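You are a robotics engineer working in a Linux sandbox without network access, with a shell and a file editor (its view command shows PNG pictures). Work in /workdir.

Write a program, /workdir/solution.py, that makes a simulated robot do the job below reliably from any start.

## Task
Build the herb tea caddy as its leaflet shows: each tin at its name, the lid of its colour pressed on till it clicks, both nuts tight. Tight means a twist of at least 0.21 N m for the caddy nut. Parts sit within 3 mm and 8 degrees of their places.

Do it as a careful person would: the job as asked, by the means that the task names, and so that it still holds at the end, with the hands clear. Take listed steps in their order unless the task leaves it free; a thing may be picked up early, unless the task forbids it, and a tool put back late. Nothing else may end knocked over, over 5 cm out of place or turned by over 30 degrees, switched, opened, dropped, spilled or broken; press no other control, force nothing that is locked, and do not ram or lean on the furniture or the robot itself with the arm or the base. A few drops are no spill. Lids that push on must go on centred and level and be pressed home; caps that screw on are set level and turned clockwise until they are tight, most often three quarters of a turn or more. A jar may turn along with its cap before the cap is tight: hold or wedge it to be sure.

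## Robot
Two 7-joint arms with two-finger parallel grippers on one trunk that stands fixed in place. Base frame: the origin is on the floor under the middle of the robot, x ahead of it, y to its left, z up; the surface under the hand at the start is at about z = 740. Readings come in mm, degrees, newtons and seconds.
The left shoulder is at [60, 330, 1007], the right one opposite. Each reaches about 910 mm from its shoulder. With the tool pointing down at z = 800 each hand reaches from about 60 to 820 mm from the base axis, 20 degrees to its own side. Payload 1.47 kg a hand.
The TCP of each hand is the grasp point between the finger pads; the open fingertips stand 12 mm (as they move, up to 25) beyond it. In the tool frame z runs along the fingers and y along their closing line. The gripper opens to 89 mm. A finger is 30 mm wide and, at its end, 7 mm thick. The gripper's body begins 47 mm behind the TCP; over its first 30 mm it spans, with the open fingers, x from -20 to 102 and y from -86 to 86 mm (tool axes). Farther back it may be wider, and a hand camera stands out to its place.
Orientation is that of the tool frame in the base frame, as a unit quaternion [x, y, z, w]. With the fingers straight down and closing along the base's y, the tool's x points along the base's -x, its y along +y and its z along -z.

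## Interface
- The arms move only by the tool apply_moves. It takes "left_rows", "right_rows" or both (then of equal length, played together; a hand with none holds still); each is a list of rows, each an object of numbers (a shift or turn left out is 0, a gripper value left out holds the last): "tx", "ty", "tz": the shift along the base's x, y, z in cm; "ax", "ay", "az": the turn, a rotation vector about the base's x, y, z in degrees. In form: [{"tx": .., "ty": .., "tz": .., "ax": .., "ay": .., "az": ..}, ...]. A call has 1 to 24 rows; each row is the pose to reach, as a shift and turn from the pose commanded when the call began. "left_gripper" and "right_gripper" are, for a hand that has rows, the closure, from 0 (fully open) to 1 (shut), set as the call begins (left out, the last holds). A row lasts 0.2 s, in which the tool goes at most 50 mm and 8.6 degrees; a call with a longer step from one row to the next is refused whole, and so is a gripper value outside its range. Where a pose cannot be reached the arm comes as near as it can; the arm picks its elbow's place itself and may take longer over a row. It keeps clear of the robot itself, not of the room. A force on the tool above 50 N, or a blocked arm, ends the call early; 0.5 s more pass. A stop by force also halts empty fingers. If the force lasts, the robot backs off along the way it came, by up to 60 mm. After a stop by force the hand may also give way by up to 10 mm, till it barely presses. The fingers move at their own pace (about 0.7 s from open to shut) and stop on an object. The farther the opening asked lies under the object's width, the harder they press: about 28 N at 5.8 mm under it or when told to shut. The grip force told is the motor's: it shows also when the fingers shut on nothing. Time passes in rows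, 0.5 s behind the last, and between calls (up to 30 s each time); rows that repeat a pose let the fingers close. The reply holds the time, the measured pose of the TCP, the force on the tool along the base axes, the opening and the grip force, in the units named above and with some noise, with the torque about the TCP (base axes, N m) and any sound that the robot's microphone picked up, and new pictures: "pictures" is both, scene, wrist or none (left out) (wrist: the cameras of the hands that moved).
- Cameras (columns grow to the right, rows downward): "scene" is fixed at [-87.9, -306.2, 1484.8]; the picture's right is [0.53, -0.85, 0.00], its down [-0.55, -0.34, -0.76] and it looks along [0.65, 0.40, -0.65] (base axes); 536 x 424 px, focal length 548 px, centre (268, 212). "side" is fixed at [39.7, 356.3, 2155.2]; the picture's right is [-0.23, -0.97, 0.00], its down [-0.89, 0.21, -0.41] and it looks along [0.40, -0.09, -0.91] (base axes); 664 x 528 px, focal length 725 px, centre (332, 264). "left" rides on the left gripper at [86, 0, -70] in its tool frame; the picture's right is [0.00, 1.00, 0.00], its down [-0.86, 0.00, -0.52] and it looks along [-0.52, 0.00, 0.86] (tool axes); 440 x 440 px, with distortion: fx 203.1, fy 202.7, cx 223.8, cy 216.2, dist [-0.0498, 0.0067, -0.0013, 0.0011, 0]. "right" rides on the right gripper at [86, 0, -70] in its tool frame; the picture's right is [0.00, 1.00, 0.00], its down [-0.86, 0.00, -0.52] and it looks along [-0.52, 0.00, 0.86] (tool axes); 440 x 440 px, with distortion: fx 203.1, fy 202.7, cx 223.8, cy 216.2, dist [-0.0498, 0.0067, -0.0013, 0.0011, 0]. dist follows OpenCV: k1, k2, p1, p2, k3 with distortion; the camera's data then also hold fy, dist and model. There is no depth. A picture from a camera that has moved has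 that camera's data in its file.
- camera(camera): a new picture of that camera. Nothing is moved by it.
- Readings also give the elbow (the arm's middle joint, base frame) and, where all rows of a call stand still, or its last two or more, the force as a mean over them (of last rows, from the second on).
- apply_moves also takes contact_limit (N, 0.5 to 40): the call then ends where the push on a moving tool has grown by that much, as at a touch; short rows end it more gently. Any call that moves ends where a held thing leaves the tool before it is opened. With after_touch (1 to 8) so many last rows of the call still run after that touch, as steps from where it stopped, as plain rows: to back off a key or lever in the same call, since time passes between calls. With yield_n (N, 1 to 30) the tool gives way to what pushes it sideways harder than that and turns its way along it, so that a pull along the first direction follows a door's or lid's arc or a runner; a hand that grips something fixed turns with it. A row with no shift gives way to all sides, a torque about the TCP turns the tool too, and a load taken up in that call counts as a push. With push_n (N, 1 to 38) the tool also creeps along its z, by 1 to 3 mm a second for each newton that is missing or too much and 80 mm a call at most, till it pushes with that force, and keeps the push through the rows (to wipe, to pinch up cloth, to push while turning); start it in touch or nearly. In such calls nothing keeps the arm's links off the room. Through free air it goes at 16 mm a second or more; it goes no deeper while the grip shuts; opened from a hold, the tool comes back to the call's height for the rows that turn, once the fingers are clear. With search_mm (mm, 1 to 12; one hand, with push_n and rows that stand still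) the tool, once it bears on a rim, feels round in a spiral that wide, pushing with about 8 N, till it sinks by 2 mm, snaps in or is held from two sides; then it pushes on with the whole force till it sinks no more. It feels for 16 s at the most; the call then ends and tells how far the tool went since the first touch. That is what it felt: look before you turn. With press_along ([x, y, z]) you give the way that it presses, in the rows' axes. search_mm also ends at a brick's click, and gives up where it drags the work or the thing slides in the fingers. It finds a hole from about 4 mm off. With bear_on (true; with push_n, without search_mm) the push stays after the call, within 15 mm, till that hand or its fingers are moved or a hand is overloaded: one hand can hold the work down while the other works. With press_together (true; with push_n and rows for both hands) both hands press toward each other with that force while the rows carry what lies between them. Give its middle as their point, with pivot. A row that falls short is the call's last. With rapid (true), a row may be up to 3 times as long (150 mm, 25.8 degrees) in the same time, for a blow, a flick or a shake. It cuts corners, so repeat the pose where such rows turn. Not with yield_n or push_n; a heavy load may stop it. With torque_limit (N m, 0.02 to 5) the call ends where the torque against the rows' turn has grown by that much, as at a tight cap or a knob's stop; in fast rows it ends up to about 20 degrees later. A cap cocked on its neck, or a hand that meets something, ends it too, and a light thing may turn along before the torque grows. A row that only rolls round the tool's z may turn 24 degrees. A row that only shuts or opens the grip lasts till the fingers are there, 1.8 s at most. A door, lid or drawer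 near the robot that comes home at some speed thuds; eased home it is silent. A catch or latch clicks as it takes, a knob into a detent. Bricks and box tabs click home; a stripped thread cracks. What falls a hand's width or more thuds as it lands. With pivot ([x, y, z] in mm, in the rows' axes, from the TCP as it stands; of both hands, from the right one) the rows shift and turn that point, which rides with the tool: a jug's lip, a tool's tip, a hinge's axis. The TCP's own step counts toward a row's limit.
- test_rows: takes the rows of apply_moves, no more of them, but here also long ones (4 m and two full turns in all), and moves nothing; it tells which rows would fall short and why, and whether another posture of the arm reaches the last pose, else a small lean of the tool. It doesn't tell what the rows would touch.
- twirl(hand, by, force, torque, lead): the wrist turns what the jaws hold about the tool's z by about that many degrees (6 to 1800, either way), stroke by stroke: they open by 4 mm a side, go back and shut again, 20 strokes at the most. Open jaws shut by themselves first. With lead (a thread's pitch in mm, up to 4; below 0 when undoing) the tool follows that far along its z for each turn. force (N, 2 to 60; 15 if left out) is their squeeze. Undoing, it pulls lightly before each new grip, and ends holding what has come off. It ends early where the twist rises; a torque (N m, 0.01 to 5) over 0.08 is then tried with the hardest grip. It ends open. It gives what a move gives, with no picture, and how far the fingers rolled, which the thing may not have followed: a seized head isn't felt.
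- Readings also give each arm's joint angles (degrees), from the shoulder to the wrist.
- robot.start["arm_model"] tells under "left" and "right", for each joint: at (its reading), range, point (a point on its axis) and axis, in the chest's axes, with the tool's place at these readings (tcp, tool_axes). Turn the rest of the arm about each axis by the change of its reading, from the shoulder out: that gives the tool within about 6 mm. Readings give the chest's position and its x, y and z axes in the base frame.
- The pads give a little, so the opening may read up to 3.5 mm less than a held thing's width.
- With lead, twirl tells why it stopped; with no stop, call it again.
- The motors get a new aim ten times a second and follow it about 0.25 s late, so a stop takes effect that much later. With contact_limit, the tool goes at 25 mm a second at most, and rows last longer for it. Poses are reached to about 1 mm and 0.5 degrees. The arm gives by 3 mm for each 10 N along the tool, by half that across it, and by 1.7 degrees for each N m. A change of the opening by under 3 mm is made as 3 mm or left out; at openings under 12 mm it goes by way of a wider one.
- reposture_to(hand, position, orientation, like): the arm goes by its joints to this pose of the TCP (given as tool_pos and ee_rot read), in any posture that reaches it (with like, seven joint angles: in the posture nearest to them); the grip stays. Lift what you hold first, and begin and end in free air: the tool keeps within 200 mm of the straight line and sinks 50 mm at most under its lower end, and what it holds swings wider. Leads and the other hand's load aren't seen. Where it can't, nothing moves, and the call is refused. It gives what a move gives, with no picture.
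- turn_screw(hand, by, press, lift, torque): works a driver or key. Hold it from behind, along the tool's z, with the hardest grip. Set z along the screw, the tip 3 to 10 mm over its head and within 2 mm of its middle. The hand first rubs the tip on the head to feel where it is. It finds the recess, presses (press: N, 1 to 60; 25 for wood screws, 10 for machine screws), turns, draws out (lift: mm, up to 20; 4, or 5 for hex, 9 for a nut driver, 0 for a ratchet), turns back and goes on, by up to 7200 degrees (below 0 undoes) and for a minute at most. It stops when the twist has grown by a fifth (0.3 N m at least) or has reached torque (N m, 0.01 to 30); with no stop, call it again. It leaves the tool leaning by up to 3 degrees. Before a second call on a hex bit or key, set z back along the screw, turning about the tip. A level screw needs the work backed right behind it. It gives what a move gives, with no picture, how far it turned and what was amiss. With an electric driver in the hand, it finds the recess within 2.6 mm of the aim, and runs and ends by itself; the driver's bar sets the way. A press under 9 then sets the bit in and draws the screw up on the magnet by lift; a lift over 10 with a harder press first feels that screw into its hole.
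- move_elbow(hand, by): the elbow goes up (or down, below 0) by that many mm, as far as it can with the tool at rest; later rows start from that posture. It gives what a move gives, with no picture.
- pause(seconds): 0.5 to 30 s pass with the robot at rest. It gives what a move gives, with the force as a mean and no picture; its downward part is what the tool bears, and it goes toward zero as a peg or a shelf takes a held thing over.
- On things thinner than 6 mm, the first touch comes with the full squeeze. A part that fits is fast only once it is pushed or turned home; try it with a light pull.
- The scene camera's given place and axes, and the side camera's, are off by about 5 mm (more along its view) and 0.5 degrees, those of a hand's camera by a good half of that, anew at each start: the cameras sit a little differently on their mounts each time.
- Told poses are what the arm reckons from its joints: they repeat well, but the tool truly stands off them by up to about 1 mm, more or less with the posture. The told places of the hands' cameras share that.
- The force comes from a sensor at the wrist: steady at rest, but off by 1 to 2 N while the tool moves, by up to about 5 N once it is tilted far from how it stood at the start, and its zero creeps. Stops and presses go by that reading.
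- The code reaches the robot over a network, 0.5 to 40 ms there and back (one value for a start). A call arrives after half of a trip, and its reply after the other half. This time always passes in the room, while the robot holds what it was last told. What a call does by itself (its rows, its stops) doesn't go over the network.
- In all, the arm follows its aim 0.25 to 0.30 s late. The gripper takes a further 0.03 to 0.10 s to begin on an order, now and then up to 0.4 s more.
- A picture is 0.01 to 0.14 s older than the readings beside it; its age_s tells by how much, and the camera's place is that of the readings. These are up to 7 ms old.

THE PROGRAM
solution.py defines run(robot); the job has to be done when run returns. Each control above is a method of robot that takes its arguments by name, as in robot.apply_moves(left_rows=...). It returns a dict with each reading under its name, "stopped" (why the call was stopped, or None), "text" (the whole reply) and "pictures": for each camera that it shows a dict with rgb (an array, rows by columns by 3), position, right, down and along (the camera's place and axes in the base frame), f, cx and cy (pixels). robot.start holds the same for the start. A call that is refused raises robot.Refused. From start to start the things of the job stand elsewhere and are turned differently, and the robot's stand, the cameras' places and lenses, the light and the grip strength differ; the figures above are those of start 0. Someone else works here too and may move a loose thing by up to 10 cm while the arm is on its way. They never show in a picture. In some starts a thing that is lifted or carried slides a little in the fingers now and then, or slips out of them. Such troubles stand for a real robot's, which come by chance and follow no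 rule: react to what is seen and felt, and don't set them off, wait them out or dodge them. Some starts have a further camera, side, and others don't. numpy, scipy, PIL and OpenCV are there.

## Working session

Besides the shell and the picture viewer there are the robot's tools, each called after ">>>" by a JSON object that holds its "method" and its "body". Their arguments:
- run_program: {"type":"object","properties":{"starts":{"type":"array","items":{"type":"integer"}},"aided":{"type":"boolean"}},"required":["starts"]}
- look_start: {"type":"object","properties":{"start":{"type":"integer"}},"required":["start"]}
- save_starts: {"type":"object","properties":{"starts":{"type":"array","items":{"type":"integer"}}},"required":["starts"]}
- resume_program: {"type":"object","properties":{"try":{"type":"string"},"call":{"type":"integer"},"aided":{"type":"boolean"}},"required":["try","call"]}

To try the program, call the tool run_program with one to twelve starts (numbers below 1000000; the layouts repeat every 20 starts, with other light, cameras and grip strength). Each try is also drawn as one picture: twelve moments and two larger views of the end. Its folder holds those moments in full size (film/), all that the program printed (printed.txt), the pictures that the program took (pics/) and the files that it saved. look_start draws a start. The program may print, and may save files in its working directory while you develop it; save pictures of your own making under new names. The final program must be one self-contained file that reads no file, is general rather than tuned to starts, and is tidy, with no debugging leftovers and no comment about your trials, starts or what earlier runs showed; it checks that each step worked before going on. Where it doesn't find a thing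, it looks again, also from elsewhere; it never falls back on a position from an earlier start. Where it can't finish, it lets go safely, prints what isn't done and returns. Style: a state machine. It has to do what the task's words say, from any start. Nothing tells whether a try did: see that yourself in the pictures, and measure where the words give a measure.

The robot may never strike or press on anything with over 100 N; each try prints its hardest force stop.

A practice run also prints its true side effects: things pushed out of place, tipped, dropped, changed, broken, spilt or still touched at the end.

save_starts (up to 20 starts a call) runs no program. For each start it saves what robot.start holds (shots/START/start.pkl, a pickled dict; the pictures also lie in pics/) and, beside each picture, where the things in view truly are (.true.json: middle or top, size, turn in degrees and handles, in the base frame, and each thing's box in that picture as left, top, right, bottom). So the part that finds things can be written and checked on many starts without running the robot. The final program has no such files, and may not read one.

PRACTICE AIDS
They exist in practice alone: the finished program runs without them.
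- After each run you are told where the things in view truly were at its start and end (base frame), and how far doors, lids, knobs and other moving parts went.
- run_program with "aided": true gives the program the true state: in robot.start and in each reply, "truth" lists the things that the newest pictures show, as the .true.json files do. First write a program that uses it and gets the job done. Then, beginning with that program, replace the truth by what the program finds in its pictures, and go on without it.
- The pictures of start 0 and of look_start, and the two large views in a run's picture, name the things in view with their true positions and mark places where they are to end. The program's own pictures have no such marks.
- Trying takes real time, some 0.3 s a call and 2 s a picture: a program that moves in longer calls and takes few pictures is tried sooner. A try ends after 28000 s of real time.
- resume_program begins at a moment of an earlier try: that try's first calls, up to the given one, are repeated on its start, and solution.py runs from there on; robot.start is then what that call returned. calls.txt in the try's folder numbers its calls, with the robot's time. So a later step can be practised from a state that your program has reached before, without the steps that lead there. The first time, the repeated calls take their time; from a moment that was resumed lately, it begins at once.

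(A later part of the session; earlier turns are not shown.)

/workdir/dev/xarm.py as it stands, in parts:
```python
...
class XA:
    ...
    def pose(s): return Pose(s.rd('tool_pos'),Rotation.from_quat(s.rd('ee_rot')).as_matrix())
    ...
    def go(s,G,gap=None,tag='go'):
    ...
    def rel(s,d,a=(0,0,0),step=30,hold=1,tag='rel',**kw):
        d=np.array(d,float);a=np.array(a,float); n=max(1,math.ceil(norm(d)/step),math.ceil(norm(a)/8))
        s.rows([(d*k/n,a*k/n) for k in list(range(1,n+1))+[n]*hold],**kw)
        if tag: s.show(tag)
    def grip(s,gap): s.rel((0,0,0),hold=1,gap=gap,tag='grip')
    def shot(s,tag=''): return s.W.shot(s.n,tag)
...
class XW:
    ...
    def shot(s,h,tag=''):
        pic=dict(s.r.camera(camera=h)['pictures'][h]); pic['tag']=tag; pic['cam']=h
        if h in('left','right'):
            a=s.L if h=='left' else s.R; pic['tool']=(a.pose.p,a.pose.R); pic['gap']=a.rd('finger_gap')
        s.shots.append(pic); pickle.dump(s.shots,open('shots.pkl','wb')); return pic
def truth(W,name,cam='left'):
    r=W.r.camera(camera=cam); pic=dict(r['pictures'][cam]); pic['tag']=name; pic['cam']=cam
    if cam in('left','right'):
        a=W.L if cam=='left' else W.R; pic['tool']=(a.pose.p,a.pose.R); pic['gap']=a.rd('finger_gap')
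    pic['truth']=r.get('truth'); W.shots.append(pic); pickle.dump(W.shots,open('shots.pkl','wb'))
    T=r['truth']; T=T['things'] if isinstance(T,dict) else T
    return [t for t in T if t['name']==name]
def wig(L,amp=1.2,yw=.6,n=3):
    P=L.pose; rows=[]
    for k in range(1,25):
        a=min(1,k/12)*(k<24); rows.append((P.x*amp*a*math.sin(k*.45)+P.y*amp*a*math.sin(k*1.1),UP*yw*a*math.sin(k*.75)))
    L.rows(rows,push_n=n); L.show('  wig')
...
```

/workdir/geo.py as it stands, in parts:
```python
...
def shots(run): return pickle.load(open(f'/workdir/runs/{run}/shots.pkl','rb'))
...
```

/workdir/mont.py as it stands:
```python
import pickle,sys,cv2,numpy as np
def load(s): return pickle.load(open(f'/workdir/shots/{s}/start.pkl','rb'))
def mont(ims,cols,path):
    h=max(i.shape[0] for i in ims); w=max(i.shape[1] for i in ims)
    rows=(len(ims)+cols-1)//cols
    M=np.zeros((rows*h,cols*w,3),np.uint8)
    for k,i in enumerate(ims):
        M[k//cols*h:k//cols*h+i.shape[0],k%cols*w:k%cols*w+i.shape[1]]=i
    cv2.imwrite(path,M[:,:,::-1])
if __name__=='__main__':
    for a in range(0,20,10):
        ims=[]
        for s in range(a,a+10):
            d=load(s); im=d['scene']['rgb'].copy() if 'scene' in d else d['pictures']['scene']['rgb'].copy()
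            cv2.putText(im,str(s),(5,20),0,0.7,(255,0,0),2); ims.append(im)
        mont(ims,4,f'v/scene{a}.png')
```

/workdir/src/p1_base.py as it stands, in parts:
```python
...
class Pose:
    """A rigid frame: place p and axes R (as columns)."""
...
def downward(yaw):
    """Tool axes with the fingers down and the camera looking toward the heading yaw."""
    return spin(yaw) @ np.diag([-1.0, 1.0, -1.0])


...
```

View /workdir/v/a.png

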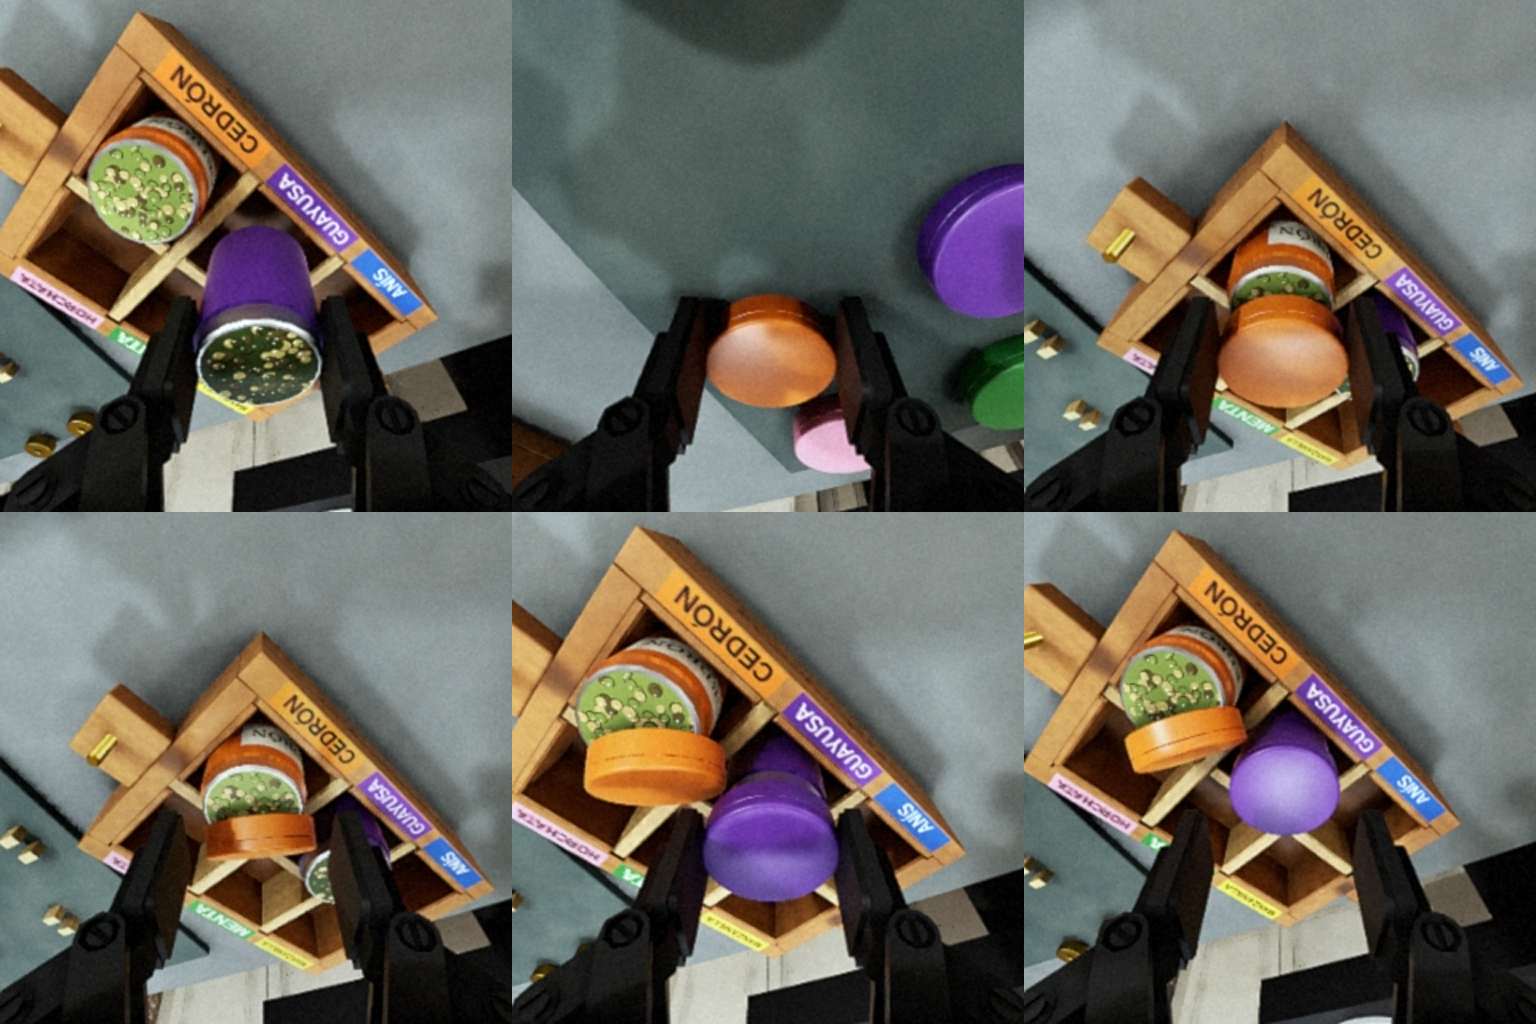

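```bash
cd /workdir; grep -n camera runs/007_start0/calls.txt | tr '\n' ';'; cat > dev/e6.py <<'E'
def run(robot):
    W=XW(robot); L,R=W.L,W.R
    C=np.array([621.2,228.6,0])
    for off in ([0,0],[.7,0],[0,.7],[-.7,0],[0,-.7],[1.4,0],[0,-1.4],[0,0]):
        G=Pose(C+(off+[843]),downward(153)); L.go(G,tag=''); L.go(G,tag='')
        L.rel((0,0,-16),step=2,contact_limit=2.5,tag='down %s'%off)
        if L.pose.p[2]>835:
            wig(L,1.5,0,2); L.rel((0,0,-8),step=2,contact_limit=2.5,tag='  down')
        if off!=[0,0] or not hasattr(W,'k'): L.rel((0,0,843-L.pose.p[2]),step=4,tag='up'); W.k=1
        print(truth(W,'verbena tin')[0]['centre'])
    L.grip(54); L.rel((0,0,30),tag=''); L.shot('lid'); L.grip(0)
    L.rel((0,0,-30),step=3,contact_limit=3,tag='touch')
    for n in(10,20,30,38):
        L.rel((0,0,0),hold=6,push_n=n,tag='  push %d'%n)
        if 'click' in W.last['text']: print(W.last['text']); break
    L.rel((0,0,20),tag='');L.rel((0,0,-30),step=3,contact_limit=3,tag='touch')
    L.rel((0,0,30),gap=88,tag=''); L.shot('lid')
E
cat src/p1_base.py dev/xarm.py dev/e6.py > solution.py
```

```text
6:6 12.6 s camera;21:21 40.7 s camera;23:23 41.6 s camera;39:39 81.4 s camera;41:41 82.3 s camera;54:54 115.6 s camera;58:58 121.3 s camera;60:60 122.2 s camera;66:66 131.8 s camera;70:70 137.4 s camera;72:72 138.4 s camera;79:79 150.3 s camera;82:82 154.5 s camera;84:84 155.4 s camera;93:93 169.7 s camera;97:97 175.4 s camera;100:100 179.6 s camera;102:102 180.6 s camera;111:111 195.6 s camera;
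```

>>> {"method": "resume_program", "body": {"try": "007_start0", "call": 83, "aided": true}}

```text
start 0: the program ran to its end; ended at 243 s after 64 calls; force stops 0; side effects: none; picture: runs/008_start0/film.png
truly, at the start (base frame, mm): herb caddy box middle [554.0, 237.0, 774.0], turned 18.0 degrees; long divider middle [547.0, 523.0, 767.0], turned -89.0 degrees; cross divider middle [626.0, 596.0, 767.0], turned -89.0 degrees; cross divider middle [628.0, 452.0, 767.0], turned -89.0 degrees; chamomile tin middle [705.0, -182.0, 779.0], turned -90.0 degrees; mint tin middle [769.0, -91.0, 774.0], turned 3.0 degrees; horchata tin middle [695.0, -31.0, 779.0], turned 87.0 degrees; aniseed tin middle [620.0, -254.0, 770.0], turned -97.0 degrees; guayusa tin middle [623.0, -100.0, 779.0], turned -90.0 degrees; verbena tin middle [608.0, 13.0, 779.0], turned 14.0 degrees; caddy handle middle [751.0, 571.0, 786.0], turned -114.0 degrees; yellow tin lid middle [471.0, -243.0, 753.0], turned -107.0 degrees; green tin lid middle [465.0, -100.0, 756.0], turned -90.0 degrees; pink tin lid middle [465.0, -18.0, 756.0], turned -90.0 degrees; blue tin lid middle [543.0, -182.0, 756.0], turned -90.0 degrees; purple tin lid middle [543.0, -100.0, 756.0], turned -90.0 degrees
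truly, at the end (base frame, mm): herb caddy box middle [554.0, 237.0, 774.0], turned 18.0 degrees; long divider middle [555.0, 238.0, 770.0], turned 18.0 degrees; cross divider middle [526.0, 229.0, 770.0], turned -72.0 degrees; cross divider middle [583.0, 247.0, 770.0], turned -72.0 degrees; chamomile tin middle [705.0, -182.0, 779.0], turned -90.0 degrees; mint tin middle [769.0, -91.0, 774.0], turned 3.0 degrees; horchata tin middle [695.0, -31.0, 779.0], turned 87.0 degrees; aniseed tin middle [620.0, -254.0, 770.0], turned -97.0 degrees; guayusa tin middle [564.0, 208.0, 782.0], turned -90.0 degrees; verbena tin middle [625.0, 226.0, 782.0], turned 10.0 degrees; caddy handle middle [751.0, 571.0, 786.0], turned -114.0 degrees; yellow tin lid middle [471.0, -243.0, 753.0], turned -106.0 degrees; green tin lid middle [465.0, -100.0, 756.0], turned -90.0 degrees; pink tin lid middle [465.0, -18.0, 756.0], turned -90.0 degrees; blue tin lid middle [543.0, -182.0, 756.0], turned -90.0 degrees; purple tin lid middle [543.0, -100.0, 756.0], turned -90.0 degrees
 27.7 stopped in row 3 (left hand): TOUCH
up l [620.7 228.4 842.8] yaw 152.8 tilt 0.5 F [0.1, 0.0, -0.1] T [0.0, 0.0, -0.01] gap 49.1 27.9 
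[623.0, 229.0, 782.0]
down [0, -0.7] l [621.5 228.4 835.8] yaw 153.3 tilt 0.3 F [0.1, 0.3, 0.1] T [-0.02, 0.0, 0.0] gap 49.1 27.9 stopped in row 6 (left hand): TOUCH
  wig l [620.8 227.7 834.6] yaw 153.3 tilt 0.3 F [-0.1, 0.2, 1.0] T [0.02, -0.04, 0.0] gap 49.1 27.8 
  down l [621.1 228.  834.5] yaw 153.3 tilt 0.3 F [0.0, 0.3, 0.4] T [-0.01, 0.02, 0.0] gap 49.1 27.9 stopped in row 2 (left hand): TOUCH
up l [621.  228.2 842.8] yaw 153.3 tilt 0.3 F [0.0, 0.1, -0.2] T [-0.03, 0.0, 0.0] gap 49.1 27.7 
[623.0, 227.0, 782.0]
down [1.4, 0] l [622.6 227.9 834.3] yaw 152.8 tilt 0.4 F [0.1, 0.0, 0.4] T [-0.02, 0.0, 0.0] gap 49.1 28.4 stopped in row 6 (left hand): TOUCH
up l [622.5 228.4 843.2] yaw 152.8 tilt 0.2 F [0.0, 0.1, -0.3] T [-0.02, -0.01, 0.01] gap 49.1 27.9 
[623.0, 227.0, 782.0]
down [0, -1.4] l [622.2 226.8 835.3] yaw 152.8 tilt 0.2 F [-0.1, 0.1, 0.0] T [0.0, -0.01, 0.0] gap 49.1 27.9 stopped in row 6 (left hand): TOUCH
  wig l [621.7 226.5 833.9] yaw 152.8 tilt 0.1 F [0.1, 0.9, 2.0] T [0.03, 0.0, 0.0] gap 49.1 27.6 
  down l [621.9 226.1 833.4] yaw 152.8 tilt 0.3 F [-0.1, 0.0, -0.2] T [0.0, -0.01, 0.0] gap 49.1 28.0 stopped in row 3 (left hand): TOUCH
up l [621.5 226.5 843.4] yaw 152.8 tilt 0.4 F [-0.1, 0.0, -0.2] T [-0.02, -0.02, 0.0] gap 49.1 28.2 
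[623.0, 226.0, 782.0]
down [0, 0] l [620.7 228.1 833.3] yaw 152.8 tilt 0.3 F [0.0, -0.1, -0.2] T [-0.04, -0.01, 0.0] gap 49.1 28.2 stopped in row 7 (left hand): TOUCH
[623.0, 226.0, 782.0]
grip l [620.7 228.2 833.3] yaw 152.8 tilt 0.3 F [0.1, 0.0, 0.0] T [-0.01, 0.0, 0.0] gap 54.3 0.1 
grip l [621.  228.5 863.3] yaw 152.8 tilt 0.3 F [0.3, -0.3, 0.0] T [0.04, 0.04, 0.0] gap 0.0 22.3 
touch l [621.5 228.4 854.9] yaw 152.9 tilt 0.3 F [0.1, 0.1, 0.5] T [0.0, -0.03, 0.0] gap 0.0 23.1 stopped in row 5 (left hand): TOUCH
  push 10 l [622.3 228.1 854.4] yaw 152.9 tilt 0.5 F [-1.3, -0.2, 9.7] T [0.01, 0.15, 0.03] gap 0.0 21.6 
  push 20 l [623.2 228.  854.2] yaw 153.0 tilt 0.5 F [-5.1, -0.3, 19.7] T [-0.01, 0.28, 0.09] gap 0.0 22.3 
  push 30 l [624.2 227.4 854.1] yaw 152.9 tilt 0.6 F [-8.0, -1.1, 29.7] T [0.04, 0.43, 0.07] gap 0.0 21.8 
  push 38 l [624.9 226.6 853.5] yaw 153.0 tilt 0.7 F [-9.7, -2.4, 37.4] T [0.06, 0.54, 0.13] gap 0.0 21.7 
touch l [622.4 226.7 854.5] yaw 152.7 tilt 0.7 F [-0.1, -0.1, 1.6] T [-0.01, -0.01, 0.0] gap 0.0 22.5 stopped in row 2 (left hand): TOUCH
```

```bash
cd /workdir; cat runs/008*/printed.txt | cut -c1-200 | sed -E 's/yaw [-0-9.]+ //' | head -24
```

```text
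down [0, 0] l [621.2 228.3 838.4] tilt 0.2 F [0.0, 0.3, 0.1] T [-0.05, -0.02, 0.0] gap 49.1 27.9 stopped in row 4 (left hand): TOUCH
  wig l [620.9 228.7 838. ] tilt 0.1 F [-0.8, 1.0, 2.7] T [-0.03, 0.03, 0.0] gap 49.1 28.2 
  down l [620.9 228.5 837.4] tilt 0.1 F [0.1, 0.1, -0.3] T [-0.02, 0.02, 0.01] gap 49.1 27.5 stopped in row 2 (left hand): TOUCH
up l [621.  228.5 843.4] tilt 0.2 F [0.0, 0.2, -0.2] T [-0.03, 0.0, -0.01] gap 49.1 27.9 
[622.0, 229.0, 782.0]
down [0.7, 0] l [621.9 228.9 837.1] tilt 0.4 F [0.3, 0.3, 0.2] T [-0.04, 0.04, 0.0] gap 49.1 27.6 stopped in row 5 (left hand): TOUCH
  wig l [621.3 229.3 836.6] tilt 0.3 F [-0.6, 0.7, 2.4] T [-0.11, 0.0, -0.02] gap 49.1 27.9 
  down l [621.3 229.3 836.1] tilt 0.4 F [-0.3, 0.4, 0.0] T [-0.08, -0.04, -0.01] gap 49.1 27.7 stopped in row 2 (left hand): TOUCH
up l [621.5 228.6 843.7] tilt 0.4 F [0.0, 0.1, -0.2] T [-0.02, -0.01, -0.01] gap 49.1 28.2 
[622.0, 229.0, 782.0]
down [0, 0.7] l [621.5 229.6 835.5] tilt 0.3 F [0.1, 0.3, 0.3] T [-0.06, 0.01, 0.0] gap 49.1 28.2 stopped in row 5 (left hand): TOUCH
  wig l [621.8 229.2 835.3] tilt 0.2 F [0.6, 0.0, 2.1] T [-0.01, -0.05, 0.0] gap 49.1 28.0 
  down l [621.8 229.6 835.3] tilt 0.3 F [0.0, -0.1, 0.8] T [0.0, -0.06, -0.01] gap 49.1 27.8 stopped in row 2 (left hand): TOUCH
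up l [621.3 230.  842.7] tilt 0.3 F [-0.1, 0.4, -0.2] T [-0.06, -0.01, 0.0] gap 49.1 27.9 
[622.0, 229.0, 782.0]
down [-0.7, 0] l [620.3 227.9 836. ] tilt 0.5 F [0.0, 0.2, 0.3] T [0.0, -0.04, -0.01] gap 49.1 27.9 stopped in row 6 (left hand): TOUCH
  wig l [619.5 227.9 836. ] tilt 0.5 F [0.0, 0.1, 0.3] T [-0.02, -0.03, 0.0] gap 49.1 27.8 
  down l [620.8 228.8 835.6] tilt 0.5 F [0.1, 0.2, 0.0] T [-0.02, 0.03, 0.0] gap 49.1 27.7 stopped in row 3 (left hand): TOUCH
up l [620.7 228.4 842.8] tilt 0.5 F [0.1, 0.0, -0.1] T [0.0, 0.0, -0.01] gap 49.1 27.9 
[623.0, 229.0, 782.0]
down [0, -0.7] l [621.5 228.4 835.8] tilt 0.3 F [0.1, 0.3, 0.1] T [-0.02, 0.0, 0.0] gap 49.1 27.9 stopped in row 6 (left hand): TOUCH
  wig l [620.8 227.7 834.6] tilt 0.3 F [-0.1, 0.2, 1.0] T [0.02, -0.04, 0.0] gap 49.1 27.8 
  down l [621.1 228.  834.5] tilt 0.3 F [0.0, 0.3, 0.4] T [-0.01, 0.02, 0.0] gap 49.1 27.9 stopped in row 2 (left hand): TOUCH
up l [621.  228.2 842.8] tilt 0.3 F [0.0, 0.1, -0.2] T [-0.03, 0.0, 0.0] gap 49.1 27.7 
```

```bash
cd /workdir; python3 -c "
from geo import *
S=shots('008_start0'); print([(i,p['tag']) for i,p in enumerate(S)])
mont([cv2.resize(S[i]['rgb'][140:340,130:330],None,fx=2.4,fy=2.4,interpolation=cv2.INTER_CUBIC) for i in (0,2,7,8)],4,'v/a.png')"
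```

```text
[(0, 'verbena tin'), (1, 'verbena tin'), (2, 'verbena tin'), (3, 'verbena tin'), (4, 'verbena tin'), (5, 'verbena tin'), (6, 'verbena tin'), (7, 'verbena tin'), (8, 'lid'), (9, 'lid')]
```

View /workdir/v/a.png

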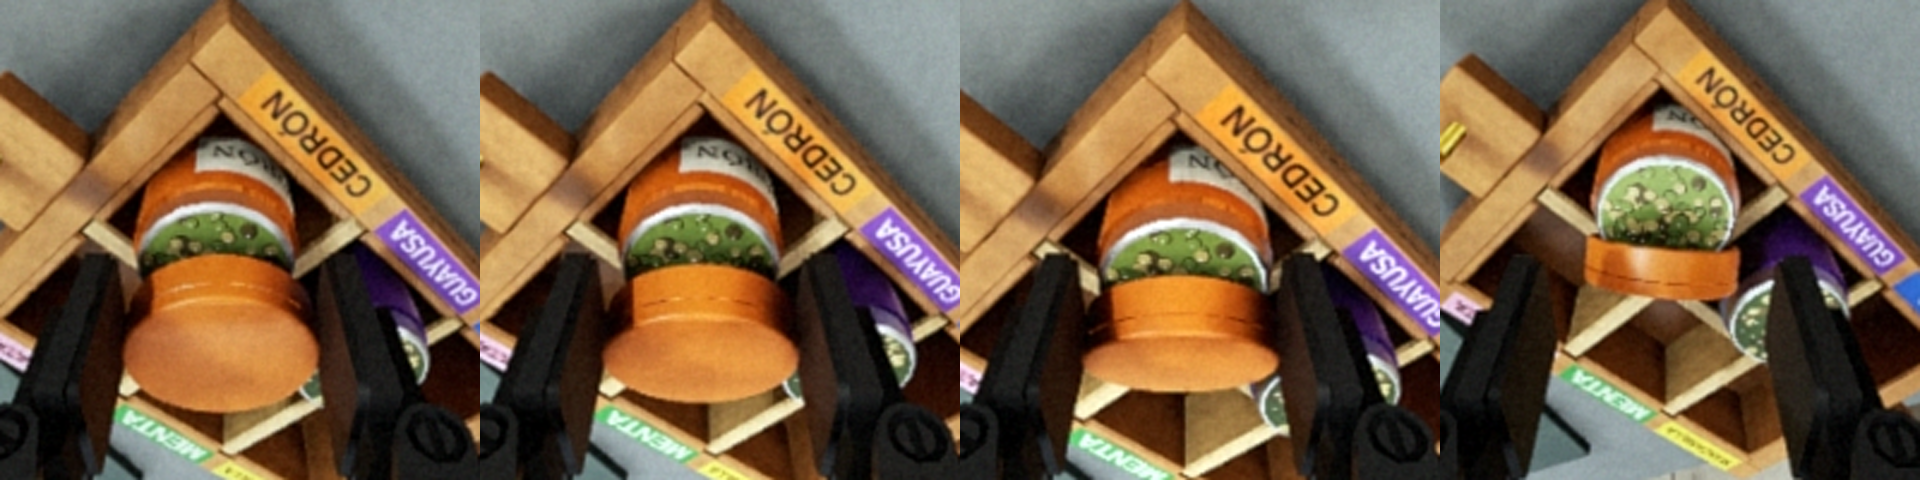

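```bash
cd /workdir; cat > dev/e6.py <<'E'
def run(robot):
    W=XW(robot); L,R=W.L,W.R
    c=[543.3,-99.6]
    L.go(Pose(c+[900],downward(153)),gap=66,tag=''); L.go(Pose(c+[775],downward(153))); L.grip(0); L.shot('lid'); L.rel((0,0,100),step=20,tag='')
    C=np.array([564.4,209.3,0]); L.go(Pose(C+[0,0,870],downward(153)),tag='')
    for off in ([0,0],[.7,0],[0,.7],[-.7,0],[0,-.7],[1.4,0],[0,-1.4],[-2,0],[0,0]):
        G=Pose(C+(off+[843]),downward(153)); L.go(G,tag=''); L.go(G,tag='')
        L.rel((0,0,-16),step=2,contact_limit=2,tag='down %s'%off)
        if L.pose.p[2]>835:
            wig(L,1.5,0,1.5); L.rel((0,0,-8),step=2,contact_limit=2,tag='  down')
        if off!=[0,0] or not hasattr(W,'k'): L.rel((0,0,843-L.pose.p[2]),step=4,tag=''); W.k=1
        T=truth(W,'guayusa tin'); print(T[0]['centre'] if T else None,[(t['centre'],t['tilt']) for t in W.shots[-1]['truth'] if t['name']=='purple tin lid'])
    L.grip(54); L.rel((0,0,30),tag=''); L.shot('lid'); L.grip(0)
    L.rel((0,0,-30),step=3,contact_limit=3,tag='touch')
    for n in(10,20,30,38):
        L.rel((0,0,0),hold=6,push_n=n,tag='  push %d'%n)
        if 'click' in W.last['text']: print(W.last['text']); break
    L.rel((0,0,20),tag='');L.rel((0,0,-30),step=3,contact_limit=3,tag='touch')
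    L.rel((0,0,30),gap=88,tag=''); L.shot('lid')
E
cat src/p1_base.py dev/xarm.py dev/e6.py > solution.py
```

```text
(no output)
```

>>> {"method": "resume_program", "body": {"try": "007_start0", "call": 75, "aided": true}}

```text
start 0: the program ran to its end; ended at 257 s after 77 calls; force stops 0; side effects: none; picture: runs/009_start0/film.png
truly, at the start (base frame, mm): herb caddy box middle [554.0, 237.0, 774.0], turned 18.0 degrees; long divider middle [547.0, 523.0, 767.0], turned -89.0 degrees; cross divider middle [626.0, 596.0, 767.0], turned -89.0 degrees; cross divider middle [628.0, 452.0, 767.0], turned -89.0 degrees; chamomile tin middle [705.0, -182.0, 779.0], turned -90.0 degrees; mint tin middle [769.0, -91.0, 774.0], turned 3.0 degrees; horchata tin middle [695.0, -31.0, 779.0], turned 87.0 degrees; aniseed tin middle [620.0, -254.0, 770.0], turned -97.0 degrees; guayusa tin middle [623.0, -100.0, 779.0], turned -90.0 degrees; verbena tin middle [608.0, 13.0, 779.0], turned 14.0 degrees; caddy handle middle [751.0, 571.0, 786.0], turned -114.0 degrees; yellow tin lid middle [471.0, -243.0, 753.0], turned -107.0 degrees; green tin lid middle [465.0, -100.0, 756.0], turned -90.0 degrees; pink tin lid middle [465.0, -18.0, 756.0], turned -90.0 degrees; blue tin lid middle [543.0, -182.0, 756.0], turned -90.0 degrees; purple tin lid middle [543.0, -100.0, 756.0], turned -90.0 degrees
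truly, at the end (base frame, mm): herb caddy box middle [554.0, 237.0, 774.0], turned 18.0 degrees; long divider middle [555.0, 238.0, 770.0], turned 18.0 degrees; cross divider middle [526.0, 228.0, 770.0], turned -72.0 degrees; cross divider middle [583.0, 247.0, 770.0], turned -72.0 degrees; chamomile tin middle [705.0, -182.0, 779.0], turned -90.0 degrees; mint tin middle [769.0, -91.0, 774.0], turned 3.0 degrees; horchata tin middle [695.0, -31.0, 779.0], turned 87.0 degrees; aniseed tin middle [620.0, -254.0, 770.0], turned -97.0 degrees; guayusa tin middle [565.0, 210.0, 782.0], turned -92.0 degrees; verbena tin middle [621.0, 228.0, 782.0], turned 14.0 degrees; caddy handle middle [751.0, 571.0, 786.0], turned -114.0 degrees; yellow tin lid middle [471.0, -243.0, 753.0], turned -106.0 degrees; green tin lid middle [465.0, -100.0, 756.0], turned -90.0 degrees; pink tin lid middle [465.0, -18.0, 756.0], turned -90.0 degrees; blue tin lid middle [543.0, -182.0, 756.0], turned -90.0 degrees; purple tin lid middle [565.0, 210.0, 811.0], turned -90.0 degrees
OUCH
  wig l [565.4 209.6 833.5] yaw 152.9 tilt 0.4 F [0.0, 0.1, 0.0] T [-0.02, -0.01, 0.0] gap 49.1 27.8 
  down l [565.5 209.  832. ] yaw 152.9 tilt 0.4 F [0.1, 0.0, 0.8] T [-0.01, 0.0, -0.01] gap 49.1 27.8 stopped in row 3 (left hand): TOUCH
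[565.0, 209.0, 782.0] [([565.0, 209.0, 824.0], 3)]
down [0, -1.4] l [564.7 207.9 836.6] yaw 152.9 tilt 0.2 F [-0.1, 0.1, 0.0] T [-0.03, -0.02, -0.01] gap 49.1 27.7 stopped in row 5 (left hand): TOUCH
  wig l [564.8 208.2 832.1] yaw 152.9 tilt 0.3 F [-0.1, 0.7, 2.6] T [-0.01, -0.06, 0.0] gap 49.1 27.7 
  down l [564.9 208.2 832. ] yaw 152.9 tilt 0.2 F [0.0, 0.2, 0.6] T [0.01, 0.0, 0.0] gap 49.1 27.4 stopped in row 2 (left hand): TOUCH
[564.0, 209.0, 782.0] [([564.0, 208.0, 823.0], 2)]
down [-2, 0] l [563.5 209.6 837.2] yaw 152.9 tilt 0.2 F [0.3, 0.0, -0.1] T [-0.01, 0.04, 0.0] gap 49.1 28.1 stopped in row 5 (left hand): TOUCH
  wig l [562. 210. 832.] yaw 152.9 tilt 0.2 F [0.3, -0.2, 0.2] T [0.01, 0.03, 0.0] gap 49.1 27.6 
  down l [562.9 209.5 831.6] yaw 152.9 tilt 0.2 F [0.2, 0.1, 0.0] T [-0.02, 0.02, 0.0] gap 49.1 27.9 stopped in row 2 (left hand): TOUCH
[562.0, 210.0, 782.0] [([562.0, 209.0, 824.0], 1)]
down [0, 0] l [565.4 209.4 838.2] yaw 153.2 tilt 0.2 F [0.1, -0.1, 0.5] T [0.03, 0.01, -0.01] gap 49.1 27.4 stopped in row 4 (left hand): TOUCH
  wig l [565.  209.6 831.4] yaw 153.2 tilt 0.2 F [-0.6, 0.5, 2.6] T [0.02, 0.02, 0.0] gap 49.1 28.2 
  down l [565.  209.5 831.4] yaw 153.2 tilt 0.2 F [-0.2, -0.1, 0.9] T [0.02, -0.01, 0.0] gap 49.1 27.5 stopped in row 2 (left hand): TOUCH
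[564.0, 210.0, 782.0] [([564.0, 210.0, 812.0], 0)]
grip l [565.  209.5 831.4] yaw 153.2 tilt 0.2 F [-0.2, -0.1, -0.1] T [0.0, -0.02, 0.0] gap 54.0 0.0 
grip l [564.5 209.3 860.9] yaw 153.2 tilt 0.2 F [0.2, 0.0, 0.1] T [-0.01, 0.02, -0.01] gap 0.0 23.0 
touch l [565.4 208.9 843.7] yaw 153.2 tilt 0.2 F [0.1, -0.1, 0.6] T [0.0, 0.03, 0.0] gap 0.0 22.9 stopped in row 8 (left hand): TOUCH
  push 10 l [565.9 209.1 843.5] yaw 153.2 tilt 0.3 F [-1.4, 0.0, 9.4] T [0.04, 0.12, 0.0] gap 0.0 22.2 
  push 20 l [567.  209.1 843.3] yaw 153.3 tilt 0.3 F [-4.5, 0.7, 20.4] T [0.1, 0.28, 0.0] gap 0.0 22.0 
  push 30 l [568.3 208.8 842.3] yaw 153.3 tilt 0.3 F [-7.8, 1.1, 29.9] T [0.13, 0.47, 0.02] gap 0.0 21.7 heard: snap
  push 38 l [568.8 208.4 842.2] yaw 153.3 tilt 0.3 F [-10.8, 0.6, 38.4] T [0.12, 0.57, 0.01] gap 0.0 21.7 
touch l [565.5 209.2 842.6] yaw 153.2 tilt 0.3 F [0.2, 0.0, 0.6] T [0.0, 0.02, 0.0] gap 0.0 23.0 stopped in row 2 (left hand): TOUCH
```

```bash
cd /workdir; cat runs/009*/printed.txt | cut -c1-200 | sed -E 's/yaw [-0-9.]+ //; s/stopped in row . .left hand.: //' | head -14
```

```text
go err 0.9 l [544.1 -99.3 775.3] tilt 0.2 F [0.0, 0.0, 0.0] T [0.0, 0.01, 0.0] gap 66.4 0.0 
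grip l [543.8 -99.6 775.3] tilt 0.2 F [0.0, 0.2, 0.1] T [-0.03, 0.0, -0.01] gap 49.1 28.3 
down [0, 0] l [564.6 208.9 831.5] tilt 0.2 F [-0.1, 0.3, 0.3] T [-0.03, -0.02, 0.0] gap 49.1 27.7 TOUCH
[564.0, 209.0, 782.0] [([564.0, 209.0, 824.0], 0)]
down [0.7, 0] l [564.5 209.4 836.1] tilt 0.3 F [0.1, 0.2, 0.1] T [-0.05, 0.01, 0.0] gap 49.1 28.2 TOUCH
  wig l [564.6 209.2 831.4] tilt 0.3 F [-0.2, 0.8, 2.6] T [-0.02, 0.04, 0.0] gap 49.1 27.3 
  down l [564.5 209.2 831.4] tilt 0.3 F [0.1, 0.5, 1.0] T [-0.05, 0.02, 0.0] gap 49.1 27.7 TOUCH
[564.0, 209.0, 782.0] [([564.0, 210.0, 824.0], 0)]
down [0, 0.7] l [564.7 210.  831.5] tilt 0.2 F [-0.2, 0.0, 0.6] T [-0.03, -0.04, 0.01] gap 49.1 27.9 TOUCH
[564.0, 210.0, 782.0] [([564.0, 210.0, 824.0], 0)]
down [-0.7, 0] l [563.5 208.9 836.3] tilt 0.2 F [-0.2, 0.2, 0.0] T [-0.03, -0.03, 0.0] gap 49.1 28.0 TOUCH
  wig l [564.1 209.5 831.5] tilt 0.2 F [-0.4, 0.7, 3.0] T [-0.04, 0.04, -0.01] gap 49.1 28.0 
  down l [564.1 209.3 831.6] tilt 0.2 F [-0.1, 0.2, 0.9] T [-0.04, 0.01, 0.0] gap 49.1 27.6 TOUCH
[564.0, 210.0, 782.0] [([564.0, 209.0, 823.0], 0)]
```

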